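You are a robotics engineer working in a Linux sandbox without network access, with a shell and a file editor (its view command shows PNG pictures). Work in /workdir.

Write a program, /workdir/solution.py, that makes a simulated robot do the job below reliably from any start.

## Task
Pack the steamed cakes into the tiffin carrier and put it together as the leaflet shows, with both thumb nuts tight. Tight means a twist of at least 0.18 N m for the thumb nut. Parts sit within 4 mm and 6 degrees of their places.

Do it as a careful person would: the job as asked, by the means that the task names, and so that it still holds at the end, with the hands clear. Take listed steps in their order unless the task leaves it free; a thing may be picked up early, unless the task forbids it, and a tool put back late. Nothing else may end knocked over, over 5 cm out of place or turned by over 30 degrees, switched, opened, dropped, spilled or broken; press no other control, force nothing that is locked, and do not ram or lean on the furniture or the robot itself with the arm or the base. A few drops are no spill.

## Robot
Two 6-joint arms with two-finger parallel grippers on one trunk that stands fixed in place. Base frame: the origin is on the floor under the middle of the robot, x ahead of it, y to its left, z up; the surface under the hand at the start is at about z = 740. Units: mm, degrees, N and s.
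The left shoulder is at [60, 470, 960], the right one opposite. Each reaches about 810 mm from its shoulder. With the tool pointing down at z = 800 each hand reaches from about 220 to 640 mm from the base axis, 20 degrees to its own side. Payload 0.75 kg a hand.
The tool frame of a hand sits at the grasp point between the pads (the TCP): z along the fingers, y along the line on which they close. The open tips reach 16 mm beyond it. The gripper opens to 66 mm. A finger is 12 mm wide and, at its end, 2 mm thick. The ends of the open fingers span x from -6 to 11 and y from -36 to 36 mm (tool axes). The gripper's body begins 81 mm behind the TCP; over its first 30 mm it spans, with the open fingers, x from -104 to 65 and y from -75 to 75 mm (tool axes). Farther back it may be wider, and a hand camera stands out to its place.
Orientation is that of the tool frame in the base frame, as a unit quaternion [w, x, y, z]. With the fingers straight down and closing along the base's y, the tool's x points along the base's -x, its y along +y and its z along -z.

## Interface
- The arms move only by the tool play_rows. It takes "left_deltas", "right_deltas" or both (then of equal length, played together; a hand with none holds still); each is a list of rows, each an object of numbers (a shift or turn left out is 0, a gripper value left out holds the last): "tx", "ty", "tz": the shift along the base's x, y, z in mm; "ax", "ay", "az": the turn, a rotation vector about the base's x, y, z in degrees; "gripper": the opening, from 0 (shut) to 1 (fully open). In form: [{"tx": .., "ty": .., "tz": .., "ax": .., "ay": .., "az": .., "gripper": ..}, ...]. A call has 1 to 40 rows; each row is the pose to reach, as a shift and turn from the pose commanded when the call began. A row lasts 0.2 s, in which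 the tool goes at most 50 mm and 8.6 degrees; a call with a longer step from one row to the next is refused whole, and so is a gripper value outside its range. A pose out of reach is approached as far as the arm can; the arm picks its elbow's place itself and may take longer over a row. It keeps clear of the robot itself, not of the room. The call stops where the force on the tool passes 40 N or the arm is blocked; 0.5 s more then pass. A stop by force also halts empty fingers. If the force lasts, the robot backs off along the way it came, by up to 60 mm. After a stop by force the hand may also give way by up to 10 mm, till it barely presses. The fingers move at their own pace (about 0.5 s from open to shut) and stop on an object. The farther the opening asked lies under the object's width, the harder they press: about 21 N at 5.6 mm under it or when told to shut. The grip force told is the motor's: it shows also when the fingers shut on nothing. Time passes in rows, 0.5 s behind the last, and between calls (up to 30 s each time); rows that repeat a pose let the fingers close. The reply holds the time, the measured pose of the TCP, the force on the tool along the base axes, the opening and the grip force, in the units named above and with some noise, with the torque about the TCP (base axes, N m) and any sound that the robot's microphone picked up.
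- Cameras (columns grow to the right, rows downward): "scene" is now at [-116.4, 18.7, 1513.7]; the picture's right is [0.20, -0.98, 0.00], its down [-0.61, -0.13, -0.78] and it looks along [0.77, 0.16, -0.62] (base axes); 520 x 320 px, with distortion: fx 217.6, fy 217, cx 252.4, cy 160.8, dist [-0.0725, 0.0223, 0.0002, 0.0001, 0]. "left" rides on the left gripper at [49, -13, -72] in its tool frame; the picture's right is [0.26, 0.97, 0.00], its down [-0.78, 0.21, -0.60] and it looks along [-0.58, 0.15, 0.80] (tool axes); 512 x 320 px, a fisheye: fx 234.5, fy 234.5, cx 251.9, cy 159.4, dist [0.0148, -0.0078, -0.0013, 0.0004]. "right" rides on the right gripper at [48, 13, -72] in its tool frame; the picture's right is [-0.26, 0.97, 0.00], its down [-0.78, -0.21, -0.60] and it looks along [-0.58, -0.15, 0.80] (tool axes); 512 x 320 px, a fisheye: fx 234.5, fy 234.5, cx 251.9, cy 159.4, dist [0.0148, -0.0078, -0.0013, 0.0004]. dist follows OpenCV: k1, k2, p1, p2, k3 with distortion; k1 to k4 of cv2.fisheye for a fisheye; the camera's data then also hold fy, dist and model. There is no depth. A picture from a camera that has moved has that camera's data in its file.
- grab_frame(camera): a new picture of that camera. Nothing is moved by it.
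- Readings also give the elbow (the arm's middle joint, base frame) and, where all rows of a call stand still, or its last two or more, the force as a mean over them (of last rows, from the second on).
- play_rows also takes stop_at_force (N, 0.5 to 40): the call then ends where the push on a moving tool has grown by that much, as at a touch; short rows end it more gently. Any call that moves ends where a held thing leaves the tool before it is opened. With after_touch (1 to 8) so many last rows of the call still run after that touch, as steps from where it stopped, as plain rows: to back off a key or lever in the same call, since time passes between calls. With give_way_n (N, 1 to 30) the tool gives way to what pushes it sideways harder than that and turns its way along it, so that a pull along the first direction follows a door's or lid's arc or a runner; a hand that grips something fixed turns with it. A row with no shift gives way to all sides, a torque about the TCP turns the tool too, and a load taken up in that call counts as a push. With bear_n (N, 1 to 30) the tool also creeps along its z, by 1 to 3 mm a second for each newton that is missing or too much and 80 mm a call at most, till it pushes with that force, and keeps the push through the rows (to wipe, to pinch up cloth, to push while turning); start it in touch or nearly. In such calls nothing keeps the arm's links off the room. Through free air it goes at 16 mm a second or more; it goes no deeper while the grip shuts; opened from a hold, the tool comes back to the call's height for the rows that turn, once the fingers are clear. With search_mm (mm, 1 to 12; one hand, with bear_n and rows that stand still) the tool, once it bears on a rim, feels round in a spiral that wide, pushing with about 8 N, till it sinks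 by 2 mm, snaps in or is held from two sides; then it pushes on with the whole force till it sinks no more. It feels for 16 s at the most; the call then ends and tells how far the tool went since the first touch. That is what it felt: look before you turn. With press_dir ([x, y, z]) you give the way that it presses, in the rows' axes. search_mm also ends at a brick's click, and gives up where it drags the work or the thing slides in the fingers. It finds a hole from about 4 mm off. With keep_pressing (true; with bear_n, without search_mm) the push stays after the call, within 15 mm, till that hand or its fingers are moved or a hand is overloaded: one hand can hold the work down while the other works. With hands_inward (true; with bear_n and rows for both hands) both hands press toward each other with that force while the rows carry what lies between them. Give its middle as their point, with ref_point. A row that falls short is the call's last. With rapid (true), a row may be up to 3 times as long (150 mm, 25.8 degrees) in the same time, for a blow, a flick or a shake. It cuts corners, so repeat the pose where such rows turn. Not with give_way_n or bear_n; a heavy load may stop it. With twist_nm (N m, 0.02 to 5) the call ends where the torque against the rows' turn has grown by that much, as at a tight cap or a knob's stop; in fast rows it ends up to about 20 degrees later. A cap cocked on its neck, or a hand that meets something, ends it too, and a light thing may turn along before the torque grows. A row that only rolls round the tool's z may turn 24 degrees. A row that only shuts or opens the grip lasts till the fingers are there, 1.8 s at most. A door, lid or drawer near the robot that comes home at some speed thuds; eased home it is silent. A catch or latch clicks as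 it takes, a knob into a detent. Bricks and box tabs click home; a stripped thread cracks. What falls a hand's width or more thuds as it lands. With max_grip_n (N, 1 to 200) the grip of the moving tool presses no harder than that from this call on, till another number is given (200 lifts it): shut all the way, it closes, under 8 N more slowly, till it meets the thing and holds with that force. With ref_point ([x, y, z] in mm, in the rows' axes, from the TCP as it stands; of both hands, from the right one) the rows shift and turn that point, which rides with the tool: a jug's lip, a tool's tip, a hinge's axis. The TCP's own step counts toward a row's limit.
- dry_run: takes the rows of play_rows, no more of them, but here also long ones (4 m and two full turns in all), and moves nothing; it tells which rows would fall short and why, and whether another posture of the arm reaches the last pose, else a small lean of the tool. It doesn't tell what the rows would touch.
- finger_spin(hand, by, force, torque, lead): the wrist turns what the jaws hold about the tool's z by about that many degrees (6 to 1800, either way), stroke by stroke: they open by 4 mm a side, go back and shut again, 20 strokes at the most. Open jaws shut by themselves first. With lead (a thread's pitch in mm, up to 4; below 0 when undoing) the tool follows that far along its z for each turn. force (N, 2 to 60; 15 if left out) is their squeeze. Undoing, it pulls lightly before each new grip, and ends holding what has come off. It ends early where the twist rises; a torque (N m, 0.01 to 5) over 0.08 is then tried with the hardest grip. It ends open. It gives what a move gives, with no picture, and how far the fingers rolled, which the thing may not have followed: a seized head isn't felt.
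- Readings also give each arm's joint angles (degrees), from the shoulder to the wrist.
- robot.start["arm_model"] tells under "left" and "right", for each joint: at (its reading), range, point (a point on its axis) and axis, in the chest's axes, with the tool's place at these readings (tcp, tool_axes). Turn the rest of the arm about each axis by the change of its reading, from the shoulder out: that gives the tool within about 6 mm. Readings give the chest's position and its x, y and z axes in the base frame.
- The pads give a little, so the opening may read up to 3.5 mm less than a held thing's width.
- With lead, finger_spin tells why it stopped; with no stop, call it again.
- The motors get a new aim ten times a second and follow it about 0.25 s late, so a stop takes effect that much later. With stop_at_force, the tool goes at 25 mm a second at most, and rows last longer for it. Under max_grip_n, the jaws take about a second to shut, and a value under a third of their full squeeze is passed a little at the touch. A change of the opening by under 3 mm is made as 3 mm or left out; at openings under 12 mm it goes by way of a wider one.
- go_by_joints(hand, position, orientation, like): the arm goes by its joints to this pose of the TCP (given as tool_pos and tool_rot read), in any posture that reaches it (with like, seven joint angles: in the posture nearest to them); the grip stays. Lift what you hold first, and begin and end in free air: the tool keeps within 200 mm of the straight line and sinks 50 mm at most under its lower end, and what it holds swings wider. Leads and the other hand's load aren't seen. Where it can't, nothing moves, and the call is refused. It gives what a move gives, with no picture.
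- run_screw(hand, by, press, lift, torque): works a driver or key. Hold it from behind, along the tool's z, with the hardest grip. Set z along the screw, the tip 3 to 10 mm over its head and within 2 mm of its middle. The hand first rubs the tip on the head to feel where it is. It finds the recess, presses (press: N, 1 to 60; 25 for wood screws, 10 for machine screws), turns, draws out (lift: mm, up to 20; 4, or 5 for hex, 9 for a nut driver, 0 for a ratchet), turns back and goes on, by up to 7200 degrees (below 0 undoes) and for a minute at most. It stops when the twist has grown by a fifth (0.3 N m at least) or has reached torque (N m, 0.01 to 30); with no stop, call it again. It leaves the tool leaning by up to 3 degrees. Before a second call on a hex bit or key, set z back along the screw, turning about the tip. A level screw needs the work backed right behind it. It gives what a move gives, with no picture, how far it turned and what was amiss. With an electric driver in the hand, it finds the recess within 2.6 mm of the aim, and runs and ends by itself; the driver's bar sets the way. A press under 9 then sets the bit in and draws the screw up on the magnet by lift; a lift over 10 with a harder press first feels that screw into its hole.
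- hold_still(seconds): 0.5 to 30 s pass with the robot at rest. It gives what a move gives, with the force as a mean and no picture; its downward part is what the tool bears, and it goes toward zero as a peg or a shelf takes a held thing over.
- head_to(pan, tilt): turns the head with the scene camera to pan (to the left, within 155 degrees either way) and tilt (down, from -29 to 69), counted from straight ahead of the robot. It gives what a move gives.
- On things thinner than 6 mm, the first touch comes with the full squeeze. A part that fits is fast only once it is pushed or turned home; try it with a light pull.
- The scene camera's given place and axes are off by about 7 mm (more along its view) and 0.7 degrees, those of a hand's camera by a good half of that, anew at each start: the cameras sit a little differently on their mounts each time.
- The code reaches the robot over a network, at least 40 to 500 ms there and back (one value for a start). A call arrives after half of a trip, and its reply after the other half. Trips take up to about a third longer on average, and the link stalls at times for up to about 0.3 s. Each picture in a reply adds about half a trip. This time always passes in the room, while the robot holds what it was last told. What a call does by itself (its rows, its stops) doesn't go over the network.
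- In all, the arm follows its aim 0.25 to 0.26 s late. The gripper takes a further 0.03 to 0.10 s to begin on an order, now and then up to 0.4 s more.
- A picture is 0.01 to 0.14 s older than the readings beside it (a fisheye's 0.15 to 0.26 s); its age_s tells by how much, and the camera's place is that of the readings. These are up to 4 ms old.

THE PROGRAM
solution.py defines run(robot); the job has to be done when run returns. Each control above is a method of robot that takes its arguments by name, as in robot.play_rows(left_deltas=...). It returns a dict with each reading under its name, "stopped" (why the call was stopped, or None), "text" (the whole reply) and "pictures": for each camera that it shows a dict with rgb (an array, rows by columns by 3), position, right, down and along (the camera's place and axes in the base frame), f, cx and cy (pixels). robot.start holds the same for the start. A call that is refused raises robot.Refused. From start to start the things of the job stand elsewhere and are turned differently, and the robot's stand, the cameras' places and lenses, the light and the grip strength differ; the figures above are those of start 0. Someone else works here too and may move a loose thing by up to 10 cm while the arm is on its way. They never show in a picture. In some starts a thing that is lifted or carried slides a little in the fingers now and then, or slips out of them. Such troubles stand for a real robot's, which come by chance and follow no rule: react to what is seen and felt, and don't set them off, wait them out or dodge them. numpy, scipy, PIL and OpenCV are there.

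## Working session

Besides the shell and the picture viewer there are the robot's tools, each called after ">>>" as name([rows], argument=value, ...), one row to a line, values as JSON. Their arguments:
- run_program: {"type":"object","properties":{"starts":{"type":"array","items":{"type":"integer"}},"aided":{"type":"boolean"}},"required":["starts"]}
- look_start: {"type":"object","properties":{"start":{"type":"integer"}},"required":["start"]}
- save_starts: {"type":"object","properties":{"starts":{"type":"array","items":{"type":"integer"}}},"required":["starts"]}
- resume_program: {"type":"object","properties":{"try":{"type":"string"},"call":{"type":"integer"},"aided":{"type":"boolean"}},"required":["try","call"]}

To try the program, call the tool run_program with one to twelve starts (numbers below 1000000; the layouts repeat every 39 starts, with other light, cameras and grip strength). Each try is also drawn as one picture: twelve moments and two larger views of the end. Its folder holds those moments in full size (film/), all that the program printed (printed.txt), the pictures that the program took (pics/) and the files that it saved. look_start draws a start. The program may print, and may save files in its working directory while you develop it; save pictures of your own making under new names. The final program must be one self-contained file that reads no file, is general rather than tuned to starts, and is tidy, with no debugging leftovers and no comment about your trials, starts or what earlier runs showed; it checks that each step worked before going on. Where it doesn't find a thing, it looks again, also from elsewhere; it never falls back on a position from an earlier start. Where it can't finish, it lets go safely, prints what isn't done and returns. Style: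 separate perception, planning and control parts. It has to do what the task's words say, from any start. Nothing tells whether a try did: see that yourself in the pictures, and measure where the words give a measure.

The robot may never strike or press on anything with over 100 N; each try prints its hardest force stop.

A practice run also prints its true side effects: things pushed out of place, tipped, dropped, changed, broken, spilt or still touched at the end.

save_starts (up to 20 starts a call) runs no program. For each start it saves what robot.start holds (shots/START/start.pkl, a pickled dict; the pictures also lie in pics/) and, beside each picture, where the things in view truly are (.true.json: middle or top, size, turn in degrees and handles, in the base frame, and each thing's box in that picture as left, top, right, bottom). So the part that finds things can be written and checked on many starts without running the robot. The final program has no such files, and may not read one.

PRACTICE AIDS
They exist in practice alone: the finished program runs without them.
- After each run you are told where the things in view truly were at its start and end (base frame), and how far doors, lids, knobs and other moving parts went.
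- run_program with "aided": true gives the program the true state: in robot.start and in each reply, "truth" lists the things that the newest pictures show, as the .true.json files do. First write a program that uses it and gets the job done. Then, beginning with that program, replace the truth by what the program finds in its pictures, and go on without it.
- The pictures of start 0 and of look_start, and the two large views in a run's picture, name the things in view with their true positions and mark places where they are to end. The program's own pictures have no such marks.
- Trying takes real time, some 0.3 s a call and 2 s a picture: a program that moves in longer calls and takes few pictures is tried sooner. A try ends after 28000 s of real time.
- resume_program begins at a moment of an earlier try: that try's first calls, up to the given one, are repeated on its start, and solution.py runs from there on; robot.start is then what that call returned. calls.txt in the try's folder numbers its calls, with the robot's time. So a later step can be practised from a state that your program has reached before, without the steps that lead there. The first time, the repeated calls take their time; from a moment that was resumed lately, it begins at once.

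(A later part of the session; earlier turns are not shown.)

```bash
cd /workdir; cat src/i_skills.py
```

```text
class Hands:
    """The skills: looking for things, taking them, setting them down, and turning the nuts."""

    def __init__(self, rig, scene, planner):
        self.rig, self.scene, self.planner, self.belief = rig, scene, planner, rig.belief

    def go(self, arm, target, gap=None):
        """Takes a clear way to a pose, after the other arm has made room."""
        other = self.rig.other(arm)
        if abs(other.pose[1, 3] - target[1, 3]) < 330 or abs(other.pose[1, 3]) < 330 and other.pose[2, 3] < 970:
            self.rest(other)
        self.travel(arm, target, gap)

    def travel(self, arm, target, gap=None):
        if arm.held is not None and self.scene.on_rods(arm.held):
            self.withdraw(arm, BOARD_Z + ROD_TOP + 12 - arm.held.place[2])
        way = clear_way(self.scene, arm, target, max(gap or 0, arm.gap))
        if way is None:
            raise Trouble(f"there is no clear way for the {arm.name} arm")
        arm.follow(way, gap)

    def rest(self, arm):
        if arm.miss(self.planner.rest_pose(arm)) > 40:
            self.travel(arm, self.planner.rest_pose(arm))

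    def view(self, point, *focus, height=985, arms=None, whim=0.0):
        """Looks at a point from above; tells whether the things in focus showed."""
        arm, at = self.planner.viewpoint(point, height, arms, whim)
        if arm is None:
            return False
        self.go(arm, at)
        return self.scene.look(arm, *focus)

    def survey(self):
        """Looks the board over with both hands."""
        for arm, places in zip(self.rig.arms, ((-70, -310), (130, 340))):
            for x in places:
                self.view(apply(self.scene.board.pose, (x, 0, 0)), height=1000, arms=[arm])

    def search(self, thing):
        """Looks from more and more places until the thing is found, first where it last was."""
        grid = itertools.product((-450, -300, -150, 0, 150, 300, 450), (-110, 100), [0])
        points, last = apply(self.scene.board.pose, list(grid)), thing.place
        if last.any():
            below = np.r_[last[:2], BOARD_Z]
            points = [last if last[2] < BOARD_Z + ROD_TOP else below, below, *sorted(points, key=lambda point: norm(point - last))]
        for whim, arms in ((1, [arm for arm in self.rig.arms if arm.held is None]), (5, self.rig.arms)):
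            for point in points:
                if not thing.found:
                    self.view(point, whim=whim, arms=arms)
        if not thing.found:
            raise Hopeless(f"a {thing.kind} is nowhere to be seen")

    def take(self, arm, thing, grasp, opening):
        """Grips a thing with the tool at that pose in its frame; tells False if it was not as planned for."""
        grip, planned = GRIPS[thing.hold], steady_pose(thing) @ grasp
        self.go(arm, planned @ BACK_OFF, opening)
        self.belief.loosen(thing, thing.spread(1.5, yaw=1) if thing.parent is None else thing.spread(0.3))
        if not self.scene.inspect(arm, thing):
            self.scene.forget(thing)
            raise Trouble(f"the {thing.kind} is not where it was")
        target = steady_pose(thing) @ grasp
        change = step_between(planned, target)
        if norm(change[:3]) > 14 or norm(change[3:]) > 9:
            return False
        arm.follow(np.concatenate([glide(arm.pose, target @ pose((0, 0, -30)), 0.5),
                                   glide(target @ pose((0, 0, -30)), target, 0.4)]))
        arm.settle(target, 1.8)
        arm.grip(0, grip.force)
        if not grip.least < arm.gap < grip.most:
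            arm.grip(opening)
            arm.move(arm.pose @ BACK_OFF, 0.5)
            raise Trouble(f"the fingers missed the {thing.kind}")
        thing.askew = thing.small and (tilt_of(thing.pose) > 5 or abs(self.scene.inset(thing.place)) < 20)
        if thing.small:
            thing.local = pose(thing.local[:3, 3], thing.local @ inverse(thing.pose) @ target @ inverse(self.unspun(grasp)))
        else:
            slant = np.degrees(np.arctan(grasp[2, 1] / grasp[2, 2]))
            thing.local = thing.local @ grasp @ pose(rotation=about(0, slant)) @ inverse(grasp)
        self.belief.attach(thing, arm.hand)
        self.belief.loosen(thing, thing.spread(1.2, 1.2, 2, 2))
        arm.held = thing
        return True

    @staticmethod
    def unspun(grasp):
        """The same grasp of a round thing, in a frame whose y runs along the closing of the fingers."""
        return pose(rotation=about(2, 90 - bearing(grasp[:3, 1]))) @ grasp

    def pick(self, transfer, thing):
        arm = transfer.arm
        if self.take(arm, thing, transfer.grasp, transfer.opening):
            arm.move(raised(arm.pose, LIFT), 0.5)
            self.check_hold(arm)

    def check_hold(self, arm, *others):
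        """Makes sure by feel and by eye that the thing is still in the fingers, and finds how it sits there."""
        thing = arm.held
        if arm.gap < GRIPS[thing.hold].least:
            raise Trouble(f"the {thing.kind} slipped out")
        self.belief.loosen(thing, thing.spread(0.2, 0.2, 0.3, 0.3))
        self.scene.look(arm, *others, thing)
        for other in others:
            if self.scene.belied(other):
                self.scene.forget(other)
                raise Trouble(f"the {other.kind} is not where it was")

    def aim(self, arm, goal, height):
        """The tool pose that puts the held thing that high over a goal."""
        return raised(goal, height) @ inverse(arm.held.local)

    def release(self, arm, parent=None):
        thing, at, grip = arm.held, arm.pose, GRIPS[arm.held.hold]
        self.belief.attach(thing, parent)
        arm.held = None
        arm.grip(grip.release)
        arm.settle(at, 3.5, tries=1)

    def withdraw(self, arm, height):
        arm.move(raised(arm.pose, height), 0.5)

    def set_down(self, transfer, thing):
        """Parks the held thing on the board."""
        arm, goal, hooked = transfer.arm, transfer.goal, thing.hold == "leg"
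        self.go(arm, self.aim(arm, goal, LIFT))
        self.check_hold(arm)
        if not np.isfinite(strain(arm, self.aim(arm, goal, 0))) or arm.miss(self.aim(arm, goal, LIFT)) > 25:
            return
        arm.move(self.aim(arm, goal, 5), 0.4)
        arm.move(self.aim(arm, goal, 0.5), 0.15, free=False)
        self.release(arm)
        lying = tilt_of(goal) > 45
        at = thing.pose if lying else flat_pose(*thing.place[:2], BOARD_Z, yaw_of(thing.pose))
        self.belief.put(thing, at, thing.spread(4, 2, 10) if lying else thing.spread(3, yaw=2))
        if not lying:
            thing.rests.append(pose(thing.place) if thing.small else at)
        arm.move(arm.pose @ BACK_OFF if hooked else raised(arm.pose, 45), 0.5)
        if not self.scene.inspect(arm, thing):
            self.scene.forget(thing)

    def fit(self, transfer, thing):
        """Brings the held thing to its seat and lets go."""
        arm, seat = transfer.arm, transfer.seat
        local = inverse(seat.parent.pose) @ transfer.goal
        entry, hover = entry_height(thing, seat), hover_height(thing, seat)

        def aim(height):
            return self.aim(arm, seat.parent.pose @ local, height)

        def look_at(height):
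            self.check_hold(arm, self.scene.frame)
            return arm.miss(aim(height)) < 20 and np.isfinite(strain(arm, aim(height)))

        self.go(arm, aim(hover))
        if not look_at(hover):
            return
        if thing.family == "cake":
            arm.move(aim(entry + 6), 0.5)
            if not look_at(entry + 6):
                return
            arm.move(aim(12), 0.4)
            look_at(12)
            arm.settle(aim(12), 1.5)
            arm.move(aim(1), 0.15, free=False)
        else:
            arm.follow(np.concatenate([glide(arm.pose, aim(hover - 5), 0.5), glide(aim(hover - 5), aim(entry + 7), 0.4)]))
            self.thread(arm, aim, entry, look_at)
        self.release(arm, seat.parent)
        if thing.family == "nut":
            self.belief.put(thing, raised(local, entry - 6), thing.spread(0.2, 2), seat.parent)
        else:
            self.belief.put(thing, local, thing.spread(2, 1.5, 4) if thing.small else thing.spread(1.2, 2.5, 2, 0.7), seat.parent)
        self.withdraw(arm, 40)

    def thread(self, arm, aim, entry, look_at):
        """Lowers the held thing down the rods. It may catch on their tips and at the ends of their threads."""
        thing, height, catches, bias = arm.held, entry + 7, 0, np.zeros(3)
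        holes = [(side * SPAN * (not thing.small), 0, 0) for side in SIDES]
        stages = [entry - 5.5] if thing.small else [entry - 8, max(entry - (ROD_TOP - THREAD_END) - 8, -1), -1]
        (allowed, circle), afresh = (3, 1.7) if thing.small else (4.5, 2.5), True
        while stages:
            goal = stages[0]
            if afresh:
                if not look_at(height):
                    raise Trouble(f"the {thing.kind} shifted in the fingers")
                arm.settle(shifted(aim(height - 2), bias), 0.9)
            if height - goal < 26:
                arm.stir(shifted(aim(goal), bias), circle + 0.5 * (catches % 3))
            else:
                arm.move(aim(goal), 0.25, free=False)
            if not thing.small:     # a catch swings a large part in the fingers
                self.belief.loosen(thing, carry_matrix(thing.local[:3, 3])[:, 3:] * [0.7, 2, 0.5])
            look_at(goal)
            wanted = aim(goal) @ thing.local
            behind = (apply(thing.pose, holes) - apply(wanted, holes))[:, 2].max()
            afresh = behind > allowed
            catches += afresh
            if catches > (6 if thing.small else 4):
                thing.askew = True
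                raise Trouble(f"the {thing.kind} does not go down the rods")
            if afresh:
                height, bias = goal + behind + 7, np.clip(0.5 * (bias + wanted[:3, 3] - thing.place), -2.5, 2.5) * [1, 1, 0]
                self.withdraw(arm, aim(height)[2, 3] - arm.pose[2, 3])
            else:
                height, stages = goal, [stage for stage in stages if stage < goal]

    def haul(self, pan, site):
        """Slides the frame to a site by the pan that sits on it."""
        arm, frame = self.rig.left, self.scene.frame
        grasp = self.planner.haul_grasp(pan, site)
        if grasp is None:
            raise Trouble("the frame is out of reach")
        local = pan.local
        if not self.take(arm, pan, grasp, GRIPS["pan"].opening):
            return
        try:
            for _ in range(6):
                step = step_between(frame.pose, site)
                length = max(norm(step[:3]) / 80, norm(step[3:]) / 20)
                if length < 0.1:
                    break
                self.slide(arm, local, moved(frame.pose, step / max(length, 1)))
            arm.move(self.aim(arm, frame.pose @ local, 0), 0.15, free=False)
        finally:
            self.release(arm, frame)
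            self.belief.put(pan, local, pan.spread(1.2, 1, 1.5, 0.7), frame)
            self.withdraw(arm, 40)
        self.scene.look(arm, frame, pan)

    def slide(self, arm, local, goal):
        """One stretch of a haul, with the pan held just over its place on the frame."""
        frame = self.scene.frame
        way = raised(glide(frame.pose, goal, 0.3), 2.5) @ local @ inverse(arm.held.local)
        self.belief.attach(frame, arm.hand)
        try:
            arm.follow(way, free=False)
        finally:
            self.belief.put(frame, flat_pose(*frame.place[:2], BOARD_Z, yaw_of(frame.pose)), frame.spread(3, yaw=3))
        self.check_hold(arm, frame)

    def recover(self):
        """After a trouble: notes what has left the fingers, and opens those again."""
        for arm in self.rig.arms:
            thing = arm.held
            if thing is not None:
                grip = GRIPS[thing.hold]
                arm.grip(0, grip.force)
                if arm.gap < grip.least:
                    arm.held = None
                    self.scene.forget(thing)
                    arm.grip(grip.release)

    def leave(self, arm):
        """Sets down whatever the hand still holds, and takes it out of the way."""
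        for _ in range(3):
            with contextlib.suppress(*self.rig.troubles):
                self.recover()
                transfer = arm.held and self.planner.transfer(arm.held)
                if transfer:
                    self.set_down(transfer, arm.held)
                if arm.held is None:
                    self.rest(arm)
                    return


class Nutting:
    """Turning a thumb nut that sits on its rod. The hand stays in one place, so that the carrier does too."""

    SNUG, TIGHT = 0.12, 0.18    # N m
    SQUEEZE = 28

    def __init__(self, hands, nut, seat):
        self.hands, self.scene, self.belief, self.arm = hands, hands.scene, hands.belief, hands.rig.left
        self.nut, self.seat, self.grip = nut, seat, GRIPS["nut"]

    def __enter__(self):
        self.hands.go(self.arm, raised(self.hands.planner.stroke_middle(self.nut, self.seat), 35), self.grip.opening)
        self.watch()
        if self.scene.belied(self.nut):
            self.scene.forget(self.nut)
            raise Trouble("the nut is not on its rod")
        self.arm.move(self.middle, 0.4)
        self.centre(1.0)
        self.arm.grip(self.grip.release)
        return self

    def __exit__(self, *trouble):
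        self.arm.settle(self.middle, 5, tries=1)
        self.hands.withdraw(self.arm, 45)

    @property
    def middle(self):
        return self.hands.planner.stroke_middle(self.nut, self.seat, self.arm.pose)

    @property
    def height(self):
        return self.nut.local[2, 3] - self.seat.local[2, 3]

    def watch(self, turned=0.0):
        """Finds the carrier and the nut again; the carrier may have turned along by so much."""
        frame, nut = self.scene.frame, self.nut
        self.belief.loosen(self.arm.hand, [0.5, 0.5, 0, 0, 0, 1])
        self.belief.loosen(frame, frame.spread(1.5, yaw=1))
        self.belief.loosen(frame, carry_matrix(frame.place - nut.place)[:, 5:] * turned / 5)
        self.belief.put(nut, raised(self.seat.local, np.clip(self.height, 0, 10)), nut.spread(0.7, 1.2), frame)
        self.scene.look(self.arm, frame, nut)
        if self.scene.belied(frame):
            raise Trouble("the carrier is not where it was")

    def centre(self, within, turned=0.0):
        self.watch(turned)
        if norm(step_between(self.arm.pose, self.middle)[:3] * [1, 1, 0.7]) > within:
            self.arm.settle(self.middle, 1.2)

    def stroke(self, angle, step, twist):
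        """Turns back, grips the nut, turns it and lets go.

        Tells how far the hand turned, whether the twist stopped it, and whether it was pushed aside.
        """
        arm = self.arm
        arm.roll((arm.joints_for(self.middle)[5] - arm.aim[5]) * arm.chain.sign[5] - angle / 2)
        arm.grip(0, self.SQUEEZE)
        gripped, start = self.grip.least < arm.gap < self.grip.most, arm.pose
        stopped = arm.roll(angle, step, twist_nm=twist) if gripped else None
        arm.grip(self.grip.release)
        if not gripped:
            raise Trouble("the fingers missed the nut")
        change = step_between(start, arm.pose)
        return norm(change[3:]), "torque" in (stopped or ""), norm(change[:2]) > 3.5

    def run_down(self):
        """Quick strokes until the nut bears on the handle; tells whether it did so from the start."""
        for count in range(1, 61):
            turned, stopped, aside = self.stroke(STROKE, 23, self.SNUG)
            stopped = stopped and turned < STROKE - 12
            if stopped or aside or count % 5 == 0:
                self.centre(3)
                if self.height < (4.5 if stopped else 2 if aside else -np.inf):
                    return count == 1
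        raise Trouble("the nut does not run down")

    def tighten(self):
        """Slow strokes until the twist has stopped two; where the fingers slip before that, less is asked."""
        margin = 0.12
        for _ in range(5):
            stops = 0
            for _ in range(7):
                turned, stopped, _ = self.stroke(50, 2.5, self.TIGHT + margin)
                self.centre(2.5, turned)
                stops += stopped
                if stops == 2:
                    return
            if self.run_down():
                margin /= 1.6
        raise Trouble("the nut does not get tight")


# ======================================================================================
# The job
# ======================================================================================

def is_seated(thing, seat):
    """Whether a cake stands in its ring, a nut is on its rod, or both holes of a larger part are down on the rods."""
    local = inverse(seat.parent.pose @ seat.local) @ thing.pose
    if thing.small:
        return norm(local[:3, 3] * [1, 1, thing.family == "cake" or 0.25]) < 3.5 and tilt_of(local) < 5.5
    offsets = np.abs(apply(local, [(side * SPAN, 0, 0) for side in SIDES])) - (SPAN, 0, 0)
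    return (np.abs(offsets) < (6, 6, 3.5)).all() and tilt_of(local) < 5.5


class Job:
    """The steps of the leaflet, each checked before the next."""

    TIME_LIMIT = 4000

    def __init__(self, robot):
        self.rig = Rig(robot)
        self.scene = Scene(self.rig)
        self.planner = Planner(self.scene)
        self.hands = Hands(self.rig, self.scene, self.planner)
        self.fitted = []

    def steps(self):
        """What is to be done, in words and as a function."""
        frame, scene = self.scene.frame, self.scene
        yield "find the things", self.find_things
        for pan, cake in zip(PANS, CAKES):
            yield f"put the {pan} on the frame", functools.partial(self.install, pan, Seat(frame, pose(LEVELS[pan] * UP)))
            tray = next(thing for thing in scene.stock if thing.kind == pan)
            if pan == PANS[0]:
                yield "bring the frame within reach", functools.partial(self.bring_near, tray)
            for side in SIDES:
                seat = Seat(tray, pose((side * SEAT, 0, PLATE)))
                yield f"put a {cake} in the {pan}", functools.partial(self.install, cake, seat)
        for kind in ("cover", "handle"):
            yield f"put the {kind} on", functools.partial(self.install, kind, Seat(frame, pose(LEVELS[kind] * UP)))
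        seats = [Seat(frame, pose((side * SPAN, 0, LEVELS["nut"]))) for side in SIDES]
        for seat in seats:
            yield "screw a thumb nut on", functools.partial(self.install, "nut", seat)
        yield "tighten the thumb nuts", functools.partial(self.tighten, seats)

    def find_things(self):
        start = self.rig.robot.start
        picture = start["pictures"]["scene"]
        for pan in (10, 30, -10, 0):
            if self.scene.find_board(picture):
                break
            self.rig.call("head_to", pan=pan, tilt=45)
            picture = self.rig.picture("scene")
        else:
            raise Trouble("the work board is nowhere to be seen")
        for arm in self.rig.arms:
            self.scene.find_mount(arm, start["pictures"][arm.name])
        for arm in self.rig.arms:
            self.scene.look(arm, picture=start["pictures"][arm.name])
        self.hands.survey()
        self.find_missing()
        frame = self.scene.frame
        if not self.hands.view(frame.place, frame, arms=[self.rig.left]):
            self.scene.forget(frame)

    def find_missing(self):
        for thing in self.scene.missing:
            self.hands.search(thing)

    def persist(self, attempt, tries):
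        """Repeats an attempt until it tells that the step is done."""
        last = "too many tries"
        for _ in range(tries):
            if self.rig.time > self.TIME_LIMIT:
                raise Hopeless("time is up")
            try:
                self.find_missing()
                if attempt():
                    return
            except self.rig.troubles as trouble:
                if str(trouble) != last:
                    print(f"Trying again: {trouble}.")
                last = str(trouble)
                self.hands.recover()
        raise Trouble(last)

    def advance(self, thing, seat=None, keep_out=np.zeros((0, 2))):
        """Picks the thing up, or puts it down if it is in hand."""
        try:
            transfer = self.planner.transfer(thing, seat, keep_out)
            if transfer is None:
                self.hands.view(thing.place, thing, whim=5)
                if thing.small and not thing.held:
                    self.scene.forget(thing)
                raise Trouble(f"no hand can move the {thing.kind}")
            if transfer.arm.held is None:
                self.hands.pick(transfer, thing)
            elif transfer.seat is None:
                self.hands.set_down(transfer, thing)
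            else:
                self.hands.fit(transfer, thing)
        except Trouble:
            thing.failures += 1
            raise

    def install(self, kind, seat):
        """Gets a thing of that kind into a seat: the one in hand, or else the one nearest to the fitting arm."""
        def attempt():
            thing = min((thing for thing in self.scene.stock if thing.kind == kind and thing not in self.fitted),
                        key=lambda thing: (thing.parent is None, norm(thing.place - apply(seat.parent.pose, seat.local[:3, 3])) > 40,
                                           norm(thing.place - self.rig.left.chain.shoulder)))
            if thing.parent is None and is_seated(thing, seat):
                self.rig.belief.attach(thing, seat.parent)
            elif thing.parent is not seat.parent:
                self.advance(thing, seat)
                return False
            elif kind != "nut":
                self.check_seat(thing, seat)
            if kind == "nut":
                with Nutting(self.hands, thing, seat) as nutting:
                    nutting.run_down()
            self.fitted.append(thing)
            return True

        self.persist(attempt, 30)

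    def check_seat(self, thing, seat):
        frame, arm = self.scene.frame, self.rig.left
        self.scene.look(arm, frame, thing)
        if not self.scene.shows(thing):
            self.hands.view(thing.place, frame, thing, arms=[arm])
        shown = self.scene.shows(thing)
        if shown and is_seated(thing, seat):
            return
        if shown and not thing.small:
            self.rig.belief.attach(thing, None)
        else:
            self.scene.forget(thing)
        raise Trouble(f"the {thing.kind} does not sit right")

    def tighten(self, seats):
        """Tightens the nuts by turns, since each changes the load on the other."""
        def attempt(nut, seat):
            with Nutting(self.hands, nut, seat) as nutting:
                nutting.tighten()
            return True

        for k in (1, 0, 1):
            self.persist(functools.partial(attempt, self.fitted[k - 2], seats[k]), 4)

    def bring_near(self, pan):
        """Slides the frame to where the wrist can turn upright over both rods, clearing the way first."""
        fixed = []

        def attempt():
            held = [arm.held for arm in self.rig.arms if arm.held]
            if not held:
                self.site, self.blockers, self.ground = self.planner.site(fixed)
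            if norm(step_between(self.scene.frame.pose, self.site)) < 1:
                return True
            for thing in held or self.blockers:
                if not held and self.planner.transfer(thing, keep_out=self.ground) is None:
                    fixed.append(thing)
                else:
                    self.advance(thing, keep_out=self.ground)
                return False
            self.hands.haul(pan, self.site)
            fixed.clear()
            return False

        self.persist(attempt, 24)

    def finish(self):
        for arm in self.rig.arms:
            self.hands.leave(arm)


def run(robot):
    job = Job(robot)
    steps = list(job.steps())
    for index, (words, step) in enumerate(steps):
        try:
            step()
        except Exception as trouble:    # whatever it is, the hands still have to let go
            print(f"Stopped: {trouble}. Not done: " + "; ".join(words for words, _ in steps[index:]) + ".")
            break
    else:
        print("The carrier is packed and put together, and both thumb nuts are tight.")
    job.finish()
```

```bash
cd /workdir; cat src/e_belief.py; cat dev/t35.py; cat dev/t36.py
```

```text
class Node:
    """Something whose pose is estimated: it rides on a parent, or stands in the room if that is None."""

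    solids = ()

    def __init__(self, local, parent=None):
        self.local, self.parent, self.slot = local, parent, None

    @property
    def pose(self):
        return self.local if self.parent is None else self.parent.pose @ self.local

    @property
    def place(self):
        return self.pose[:3, 3]

    def nudged(self, local, step):
        return moved(local, step)

    def effect(self):
        """How a small step of the node, in its parent's axes, moves it in the room."""
        return np.eye(6) if self.parent is None else np.kron(np.eye(2), self.parent.pose[:3, :3])

    def rides_on(self, other):
        """Whether this is the other node, or moves with it."""
        return self is other or self.parent is not None and self.parent.rides_on(other)


class Thing(Node):
    """The board, the table, a cake or a part of the carrier."""

    def __init__(self, kind):
        super().__init__(np.eye(4))
        self.kind, self.family, self.found = kind, kind.split()[-1], False
        self.small = self.family in ("cake", "nut")
        self.failures, self.rests = 0, []   # how often a move of it went wrong, and where it was parked upright
        self.askew = False                  # it may sit crooked in the fingers, and is to be gripped anew

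    @property
    def held(self):
        return self.parent is not None and not isinstance(self.parent, Thing)

    @property
    def solids(self):
        variants = TIPPED_SOLIDS if tilt_of(self.pose) > 38 else HELD_SOLIDS if self.held else SOLIDS
        return variants.get(self.kind, SOLIDS[self.kind])

    @property
    def hold(self):
        """The name of the grip for it; a handle that lies on its side is stood up by a leg."""
        sideways = abs(self.local[1, 0]) > 0.7 if self.held else tilt_of(self.pose) > 45
        return "leg" if self.family == "handle" and sideways else self.family

    def spread(self, across, up=0.0, tilt=0.0, yaw=0.0):
        """Steps for Belief.loosen; a round thing gets none about its own axis."""
        steps = np.diag(np.array([across, across, up, tilt, tilt, tilt if self.small else yaw], float))
        if self.small:
            steps[3:, 3:] -= tilt * np.outer(self.local[:3, 2], self.local[:3, 2])
        return steps


class Linkage(Node):
    """An arm's tool, known from the readings and the estimated errors of the six joint angles."""

    def __init__(self, chain):
        super().__init__(np.zeros(6))
        self.chain, self.joints, self.read = chain, None, None
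        self.known = None, None, None

    @property
    def pose(self):
        if self.known[0] is not self.local or self.known[1] is not self.read:
            change = self.chain.tool(self.joints + self.local) @ inverse(self.chain.tool(self.joints))
            self.known = self.local, self.read, change @ self.read
        return self.known[2]

    def nudged(self, local, step):
        return local + step

    def effect(self):
        return self.chain.jacobian(self.joints + self.local)


class Belief:
    """The nodes and the joint covariance of their errors, six numbers each: a Kalman filter."""

    def __init__(self):
        self.nodes = []
        self.covariance = np.zeros((0, 0))

    def add(self, node, spread):
        self.covariance = np.pad(self.covariance, (0, 6))
        node.slot = slice(6 * len(self.nodes), 6 * len(self.nodes) + 6)
        self.nodes.append(node)
        self.loosen(node, spread)
        return node

    def loosen(self, node, spread):
        """Adds doubt: six standard deviations of the node's own step, or a matrix of such steps."""
        modes = np.diag(spread) if np.ndim(spread) == 1 else spread
        self.covariance[node.slot, node.slot] += modes @ modes.T

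    def fade(self, node, share):
        """Keeps only a share of what the node's error has in common with its past."""
        self.covariance[node.slot] *= share
        self.covariance[:, node.slot] *= share

    def relax(self, node, home, spread, share):
        """Lets a node that wanders about a home pose keep only a share of its offset."""
        node.local = moved(home, share * step_between(home, node.local))
        self.fade(node, share)
        self.loosen(node, spread * np.sqrt(1 - share ** 2))

    def put(self, node, local, spread, parent=None):
        """Starts afresh on a node's pose."""
        node.local, node.parent = local, parent
        self.fade(node, 0)
        self.loosen(node, spread)

    def slope(self, node):
        """How the errors of all nodes move this one in the room."""
        result = np.zeros((6, len(self.covariance))) if node.parent is None else self.carried(node.parent, node.place)
        result[:, node.slot] = node.effect()
        return result

    def carried(self, node, point):
        """How the errors move a point that rides on the node."""
        return carry_matrix(point - node.place) @ self.slope(node)

    def attach(self, node, parent):
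        """Lets the node ride on another parent from now on, where it is."""
        at, slope = node.pose, self.slope(node)
        node.parent = parent
        node.local = at if parent is None else inverse(parent.pose) @ at
        change = np.eye(len(self.covariance))
        change[node.slot] = node.effect().T @ (slope if parent is None else slope - self.carried(parent, at[:3, 3]))
        self.covariance = change @ self.covariance @ change.T

    def saved(self):
        return [node.local for node in self.nodes], self.covariance.copy()

    def restore(self, saved, steps=None):
        self.covariance = saved[1].copy()
        for node, local in zip(self.nodes, saved[0]):
            node.local = local if steps is None else node.nudged(local, steps[node.slot])


class Fit:
    """Corrects the belief by one picture, matching the edges of the chosen things.

    The other things only hide what lies behind them.
    """

    EDGES_PER_PIECE = 60    # the errors along one solid's edges do not average out beyond so many

    def __init__(self, belief, view, things, chosen):
        self.belief, self.view, self.things, self.chosen = belief, view, list(things), list(chosen)
        self.before = belief.saved()
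        self.modes = root_of(belief.covariance)
        self.x = np.zeros(self.modes.shape[1])
        self.spread = np.eye(len(self.x))
        self.edges, self.good = None, None

    def set(self, x):
        self.x = x
        self.belief.restore(self.before, self.modes @ x)

    def slopes(self, edges):
        """How each mode of the belief moves each edge point in the picture."""
        result = np.zeros((len(edges["owner"]), 2, len(self.x)))
        camera = self.view.camera
        for index in np.unique(edges["owner"]):
            thing, mine = self.things[index], edges["owner"] == index
            points = apply(thing.pose, edges["local"][mine])
            gains = (self.view.project(points[:, None] + 0.01 * np.eye(3)) - edges["pixels"][mine, None]) * 100
            gains = gains.transpose(0, 2, 1)
            gains = np.dstack([gains, np.radians(np.cross((points - thing.place)[:, None], gains))])
            result[mine] = gains @ ((self.belief.slope(thing) - self.belief.carried(camera, thing.place)) @ self.modes)
        return result

    def search(self, particles=800):
        """Looks for the best match anywhere within the belief's doubt."""
        edges = visible_edges(self.view, self.things, self.chosen)
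        if len(edges["owner"]) < 8:
            return self
        edges = {key: value[::len(value) // 300 + 1] for key, value in edges.items()}
        slopes = self.slopes(edges)
        reach = int(min(2.5 * np.percentile(norm(slopes, axis=2), 80), 45))
        if reach < 3:
            return self
        count, reach = len(slopes), max(reach, 6)
        stiffness, axes = np.linalg.eigh(np.einsum("nik,nil->kl", slopes, slopes) / count)
        main = np.flatnonzero(stiffness > min(0.5, stiffness[-1] / 2))[-9:]
        stiffness, axes = stiffness[main], axes[:, main]
        slopes = (slopes @ axes).reshape(2 * count, -1)
        maps, rng = edge_maps(self.view, edges, reach), np.random.default_rng(0)
        crowd = np.vstack([np.zeros(len(main)), 1.2 * rng.normal(size=(3 * particles, len(main)))])
        for blur in [b for b in (7, 5, 4, 3, 2, 1.5, 1, 0.7) if b <= 0.4 * reach]:
            size = 2 * int(0.6 * blur) + 1
            stack = cv2.dilate(maps.reshape(-1, maps.shape[2]), np.ones((size, size), np.uint8))
            stack = cv2.GaussianBlur(stack, (0, 0), 0.5 * blur).reshape(maps.shape)
            stride = 1 / np.sqrt(stiffness / (0.5 * blur) ** 2 + 6)
            for _ in range(3):
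                at = np.clip(np.rint(slopes @ crowd.T).astype(int) + reach, 0, 2 * reach)
                score = stack[np.arange(count)[:, None], at[1::2], at[::2]].mean(0)
                best = crowd[np.argsort(0.002 * ((crowd + self.x @ axes) ** 2).sum(1) - score)[:particles // 16]]
                crowd = np.repeat(best, 15, 0)
                crowd = np.vstack([best, crowd + stride * rng.normal(size=crowd.shape)])
        self.set(self.x + axes @ crowd[0])
        return self

    def refine(self, slack=1):
        """Pulls the edges onto the picture's, paying less and less heed to strays; slack is for an uneven outline."""
        for reach in slack * np.array([4, 3, 2, 2]):
            edges = visible_edges(self.view, self.things, self.chosen)
            offset, clearness = match_edges(self.view, edges, reach)
            slopes = np.einsum("ni,nik->nk", edges["normal"], self.slopes(edges))
            share = 1 / (1 + np.bincount(edges["piece"])[edges["piece"]] / self.EDGES_PER_PIECE)
            step = np.zeros(len(self.x))
            for scale in (0.6 * reach, 0.4 * reach, 0.3 * reach):
                weight = 2 * share * clearness / (slack * (1 + ((offset - slopes @ step) / scale) ** 2)) ** 2
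                self.spread = np.linalg.inv(slopes.T * weight @ slopes + np.eye(len(step)))
                step = self.spread @ (slopes.T @ (weight * offset) - self.x)
            self.set(self.x + step)
            self.edges, self.good = edges, (clearness > 0.25) & (np.abs(offset - slopes @ step) < 1.3 * slack)
        return self

    def support(self, *things):
        """How many edge points of these things should show, and which share of them was found."""
        mine = np.isin(self.edges["owner"], [self.things.index(thing) for thing in things])
        return mine.sum(), self.good[mine].sum() / max(mine.sum(), 1)

    def keep(self):
        self.set(self.x)
        self.belief.covariance = self.modes @ self.spread @ self.modes.T

    def undo(self):
        self.belief.restore(self.before)
from rp import *
import replay as _r,lib as _l,io,contextlib; _r.DRAW=_l.DRAW=False
run_,n,ck=sys.argv[1],int(sys.argv[2]),int(sys.argv[3])
with contextlib.redirect_stdout(io.StringIO()): job,R=rerun(run_,n-1,ck)
e=R.L[n-1]; arm=getattr(job.rig,e[1]['camera']); sc=job.scene; b=sc.belief; view=sc.hand_view(arm,pic(e))
print(R.n,arm.name,'joints',arm.linkage.joints,'err',arm.linkage.local,'sd',np.sqrt(np.diag(b.covariance)[arm.linkage.slot]),'cam',step_between(arm.told_mount,arm.camera.local))
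firm=[t for t in sc.things if t is not sc.table]; ims=[]
for wide in ([0]*6,[3,3,3,1,1,1],[6,6,6,2,2,2]):
    s=b.saved(); p=arm.pose; b.loosen(arm.hand,wide); f=Fit(b,view,sc.things,firm).search().refine()
    print(wide,len(f.good),f.good.mean().round(2),step_between(p,arm.pose),[(t.kind[:4],int(f.support(t)[0]),round(float(f.support(t)[1]),2)) for t in firm if f.support(t)[0]>40]); ims.append(overlay(view,sc.things,1)); b.restore(s)
sheet(ims,3)
from rp import *
import replay as _r,lib as _l; _r.DRAW=_l.DRAW=False
ims=[]; A=[]
for d in sorted(glob.glob('/workdir/runs/030_*')+glob.glob('/workdir/runs/025_*')):
    R=Rob(); R.start=pickle.load(open(d+'/log.pkl','rb'))['start']; s=d[-3:]
    for wide in (0,1):
        job=Job(R); sc=job.scene
        for arm in job.rig.arms:
            sc.belief.loosen(arm.camera,wide*np.r_[6*arm.told_mount[:3,2],0,0,0][:,None])
            arm.hand.solids=gripper_solids(arm.gap); v=View(R.start['pictures'][arm.name],arm.camera); f=Fit(sc.belief,v,[arm.hand],[arm.hand]).search().refine(); f.keep()
            e=arm.told_mount[:3,:3].T@step_between(arm.told_mount,arm.camera.local)[:3]
            s+=f' | {e} {f.good.mean():.2f}'
            if wide: A.append(e)
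    if '213' in s or norm(e)>9: print(s)
print(np.std(A,0),np.abs(A).max(0))
```

```bash
cd /workdir; cat src/h_control.py; cat /tmp/sub.py; cat dev/t26.py; cat dev/rp.py
```

```text
# ======================================================================================
# Control
# ======================================================================================

class Trouble(Exception):
    """A step did not work out, and may be tried again."""


class Hopeless(Exception):
    """A step cannot be done: a thing is not to be found, or time is up."""


def row(step):
    return dict(zip(("tx", "ty", "tz", "ax", "ay", "az"), map(float, step)))


class Arm:
    """One arm: its estimated true pose, and moves that make up for the sag and friction of its joints."""

    SOFTNESS = np.array([0.0, 0.174, 0.16, 0.96, 0.96, 0.0])    # how far each joint sags for the lever of the arm's weight
    FRICTION = np.array([0.25, 0.0, 0.12, 0.13, 0.15, 0.22])    # how far it trails its aim
    DRAG = np.array([0.0, 0.58, 0.42, 0.0, 0.0, 0.0])           # how much more, as a share of its sag
    DRIFT = np.array([0.8, 0.8, 0.8, 0.15, 0.15, 0.15])         # what the joints' errors do not explain
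    FULL_GAP = 66.0

    def __init__(self, rig, name):
        self.rig, self.name, belief, start = rig, name, rig.belief, rig.robot.start
        self.chain = Chain(np.add(start["chest position"], start["arm_model"][name]["point"][1]))
        usual = pose(self.chain.shoulder * [1, 0.4, 0] + [350, 0, 850], DOWN)
        errors = np.linalg.solve(self.chain.jacobian(self.chain.joints(usual)), np.diag([4, 4, 3, 3, 3, 3]))
        self.linkage = belief.add(Linkage(self.chain), errors)
        self.hand = belief.add(Node(np.eye(4), self.linkage), self.DRIFT)
        self.gap, self.held = self.FULL_GAP, None
        self.update(start)
        self.aim = self.linkage.joints      # where the joints would rest without friction
        self.told_mount = inverse(self.linkage.read) @ camera_pose(start["pictures"][name])
        self.camera = belief.add(Node(self.told_mount, self.hand), [3, 3, 3.5, 0.2, 0.2, 0.2])

    @property
    def pose(self):
        return self.hand.pose

    def update(self, reply):
        joints = np.delete(reply[self.name + "_joint angles"], 2)
        w, *xyz = reply[self.name + "_tool_rot"]
        if self.linkage.joints is not None:
            share = np.exp(-norm((joints - self.linkage.joints) / [40, 40, 60, 80, 80, 200]))
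            self.rig.belief.relax(self.hand, np.eye(4), self.DRIFT, share)
        self.linkage.joints = joints
        self.linkage.read = pose(reply[self.name + "_tool_pos"], Rotation.from_quat([*xyz, w]).as_matrix())
        self.gap = reply[self.name + "_finger_gap"]

    def joints_for(self, poses):
        """The joint readings at which the tool truly has these poses."""
        return self.chain.joints(np.asarray(poses) @ inverse(self.hand.local)) - self.linkage.local

    def sag(self, joints):
        """How far the arm's weight bends each joint."""
        _, elbow, wrist, tcp = self.chain.links(joints[..., None, :] + np.vstack([np.zeros(6), 0.1 * np.eye(6)]))
        height = (0.27 * elbow + 0.67 * wrist + 0.06 * tcp)[..., 2]
        return self.SOFTNESS * (height[..., :1] - height[..., 1:]) / 0.1

    def command(self, joints):
        """The pose to be commanded for the joints to rest at these readings."""
        return self.chain.tool(joints - self.sag(joints))

    def play(self, rows, **options):
        """Plays rows; tells why they were not played to their end, if so."""
        reply = self.rig.call("play_rows", **{self.name + "_deltas": rows}, **options)
        stopped = reply["stopped"] or ("out of reach" if "hand out of reach" in reply["text"] else None)
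        if stopped:
            self.aim = self.linkage.joints
        return stopped

    def subdivided(self, aims):
        """The aims with more put in between, so that no step is too long for a row."""
        shifts, turns = step_sizes(self.command(aims))
        parts = (np.maximum(shifts / 48, turns / 8.3) + 1).astype(int)
        if parts.max() == 1:
            return aims
        return self.subdivided(np.vstack([aims[0]] + [np.linspace(a, b, count + 1)[1:]
                                                      for a, b, count in zip(aims, aims[1:], parts)]))

    def follow(self, poses, gap=None, free=True):
        """Goes through the poses, one a row, pushing each joint a little ahead the way it moves.

        After a move through free air, the next one makes up for a part of what this one fell short.
        """
        joints = np.unwrap(np.vstack([self.linkage.joints, self.joints_for(poses)]), period=360, axis=0)
        friction = self.FRICTION + self.DRAG * np.abs(self.sag(joints))
        push = np.tile(self.aim - joints[0], (len(joints), 1))
        for k in range(1, len(joints)):
            push[k] = np.clip(push[k - 1] + 8 * (joints[k] - joints[k - 1]), -friction[k], friction[k])
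        aims = self.subdivided(np.vstack([joints + push, joints[-1] + push[-1], joints[-1]]))
        commands = self.command(aims)
        origin, rows = commands[0], []
        for index in range(1, len(aims)):
            step = step_between(origin, commands[index])
            rows.append(row(step) if gap is None else {**row(step), "gripper": gap / self.FULL_GAP})
            if len(rows) == 40 or norm(step[3:]) > 160 or index == len(aims) - 1:
                stopped = self.play(rows)
                if stopped:
                    raise Trouble(f"the {self.name} arm was stopped: {stopped}")
                self.aim, origin, rows = aims[index], commands[index], []
        self.aim = self.aim + 0.4 * free * (self.linkage.joints - self.aim)

    def move(self, target, pace=1.0, free=True):
        """Goes straight to a nearby pose."""
        self.follow(glide(self.pose, target, pace), free=free)

    def stir(self, target, radius):
        """Creeps to a nearby pose in small level circles, so that a hole that meets a rod's end slips over it."""
        step = step_between(self.pose, target)
        rows = np.arange(1, 4 * norm(step[:3]) + 2)
        radii = radius * np.minimum(np.minimum(rows, rows[-1] - rows) / 6, 1)
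        line = np.array([moved(self.pose, share * step) for share in rows / rows[-1]])
        self.follow(shifted(line, radii[:, None] * heading(60 * rows)), free=False)

    def miss(self, target):
        """How far the tool is from a pose, in mm, with the height counting less and a degree as 1.5 mm."""
        return norm(step_between(self.pose, target) * [1, 1, 0.3, 0.7, 0.7, 1.5])

    def settle(self, target, within, tries=2):
        """Goes to a nearby pose, and corrects what is amiss until it is that near."""
        for _ in range(tries):
            if self.miss(target) > within:
                self.move(target, 0.4)

    def roll(self, angle, step=23, **options):
        """Turns the last joint alone, clockwise for a tool that points down; tells why it stopped early, if it did."""
        count = int(abs(angle) // step) + 1
        turns = np.outer(np.arange(1, count + 1) * angle / count, self.command(self.aim)[:3, 2])
        self.aim = self.aim + angle * self.chain.sign * np.eye(6)[5]
        return self.play([row(np.r_[0, 0, 0, vector]) for vector in turns], **options)

    def grip(self, gap, force=200):
        self.play([{"gripper": gap / self.FULL_GAP}] * 2, max_grip_n=force)


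class Rig:
    """The robot, with the belief about its arms kept up to date."""

    def __init__(self, robot):
        self.robot, self.belief, self.time = robot, Belief(), 0.0
        self.left, self.right = self.arms = Arm(self, "left"), Arm(self, "right")
        self.troubles = Trouble, robot.Refused

    def other(self, arm):
        return self.right if arm is self.left else self.left

    def call(self, control, **arguments):
        reply = getattr(self.robot, control)(**arguments)
        self.time = reply["time_s"]
        for arm in self.arms:
            arm.update(reply)
        return reply

    def picture(self, name):
        return self.robot.grab_frame(camera=name)["pictures"][name]

def sub(path, pairs):
    s=open(path).read()
    for a,b in pairs:
        assert s.count(a)==1,(path,a,s.count(a))
        s=s.replace(a,b)
    open(path,'w').write(s)
from rp import *
import replay as _r; _r.LOUD=True; _r.DRAW=False; import lib as _l; _l.LOUD=True; _l.DRAW=False
job,R=rerun(sys.argv[1],int(sys.argv[2]),int(sys.argv[3]))
from replay import *
class Stop(BaseException): pass
class Again:
    class Refused(Exception): pass
    def __init__(s,run,upto,n=0):
        d=pickle.load(open(f'/workdir/runs/{run}/log.pkl','rb')); s.start=d['start']; s.L=d['log']; s.n=n; s.upto=upto; s.t=0; s.truth=s.start.get('truth'); s.reply={}
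    def __getattr__(s,k):
        if k.startswith('__'): raise AttributeError(k)
        def g(**a):
            if s.n>=s.upto: s.asked=(k,a); raise Stop
            kk,aa,r=s.L[s.n]
            if kk!=k: print('DIVERGED at',s.n+1,k,kk); raise Stop
            s.n+=1; s.truth=r.get('truth') or s.truth; s.t=r.get('time_s',s.t); r=dict(r)
            if k=='grab_frame': r['pictures']={a['camera']:pic(s.L[s.n-1])}
            else: s.reply=r
            return r
        return g
def rerun(run,upto,ck=0):
    R=Again(run,upto,ck); job=Job(R); first=0
    if ck:
        c=pickle.load(open(f'/workdir/runs/{run}/ck{ck}.pkl','rb')); restore(job,c['state']); first=c['step']
    try:
        for i,(w,f) in enumerate(job.steps()):
            if i>=first: log('==',w); f()
    except Stop: pass
    return job,R
```

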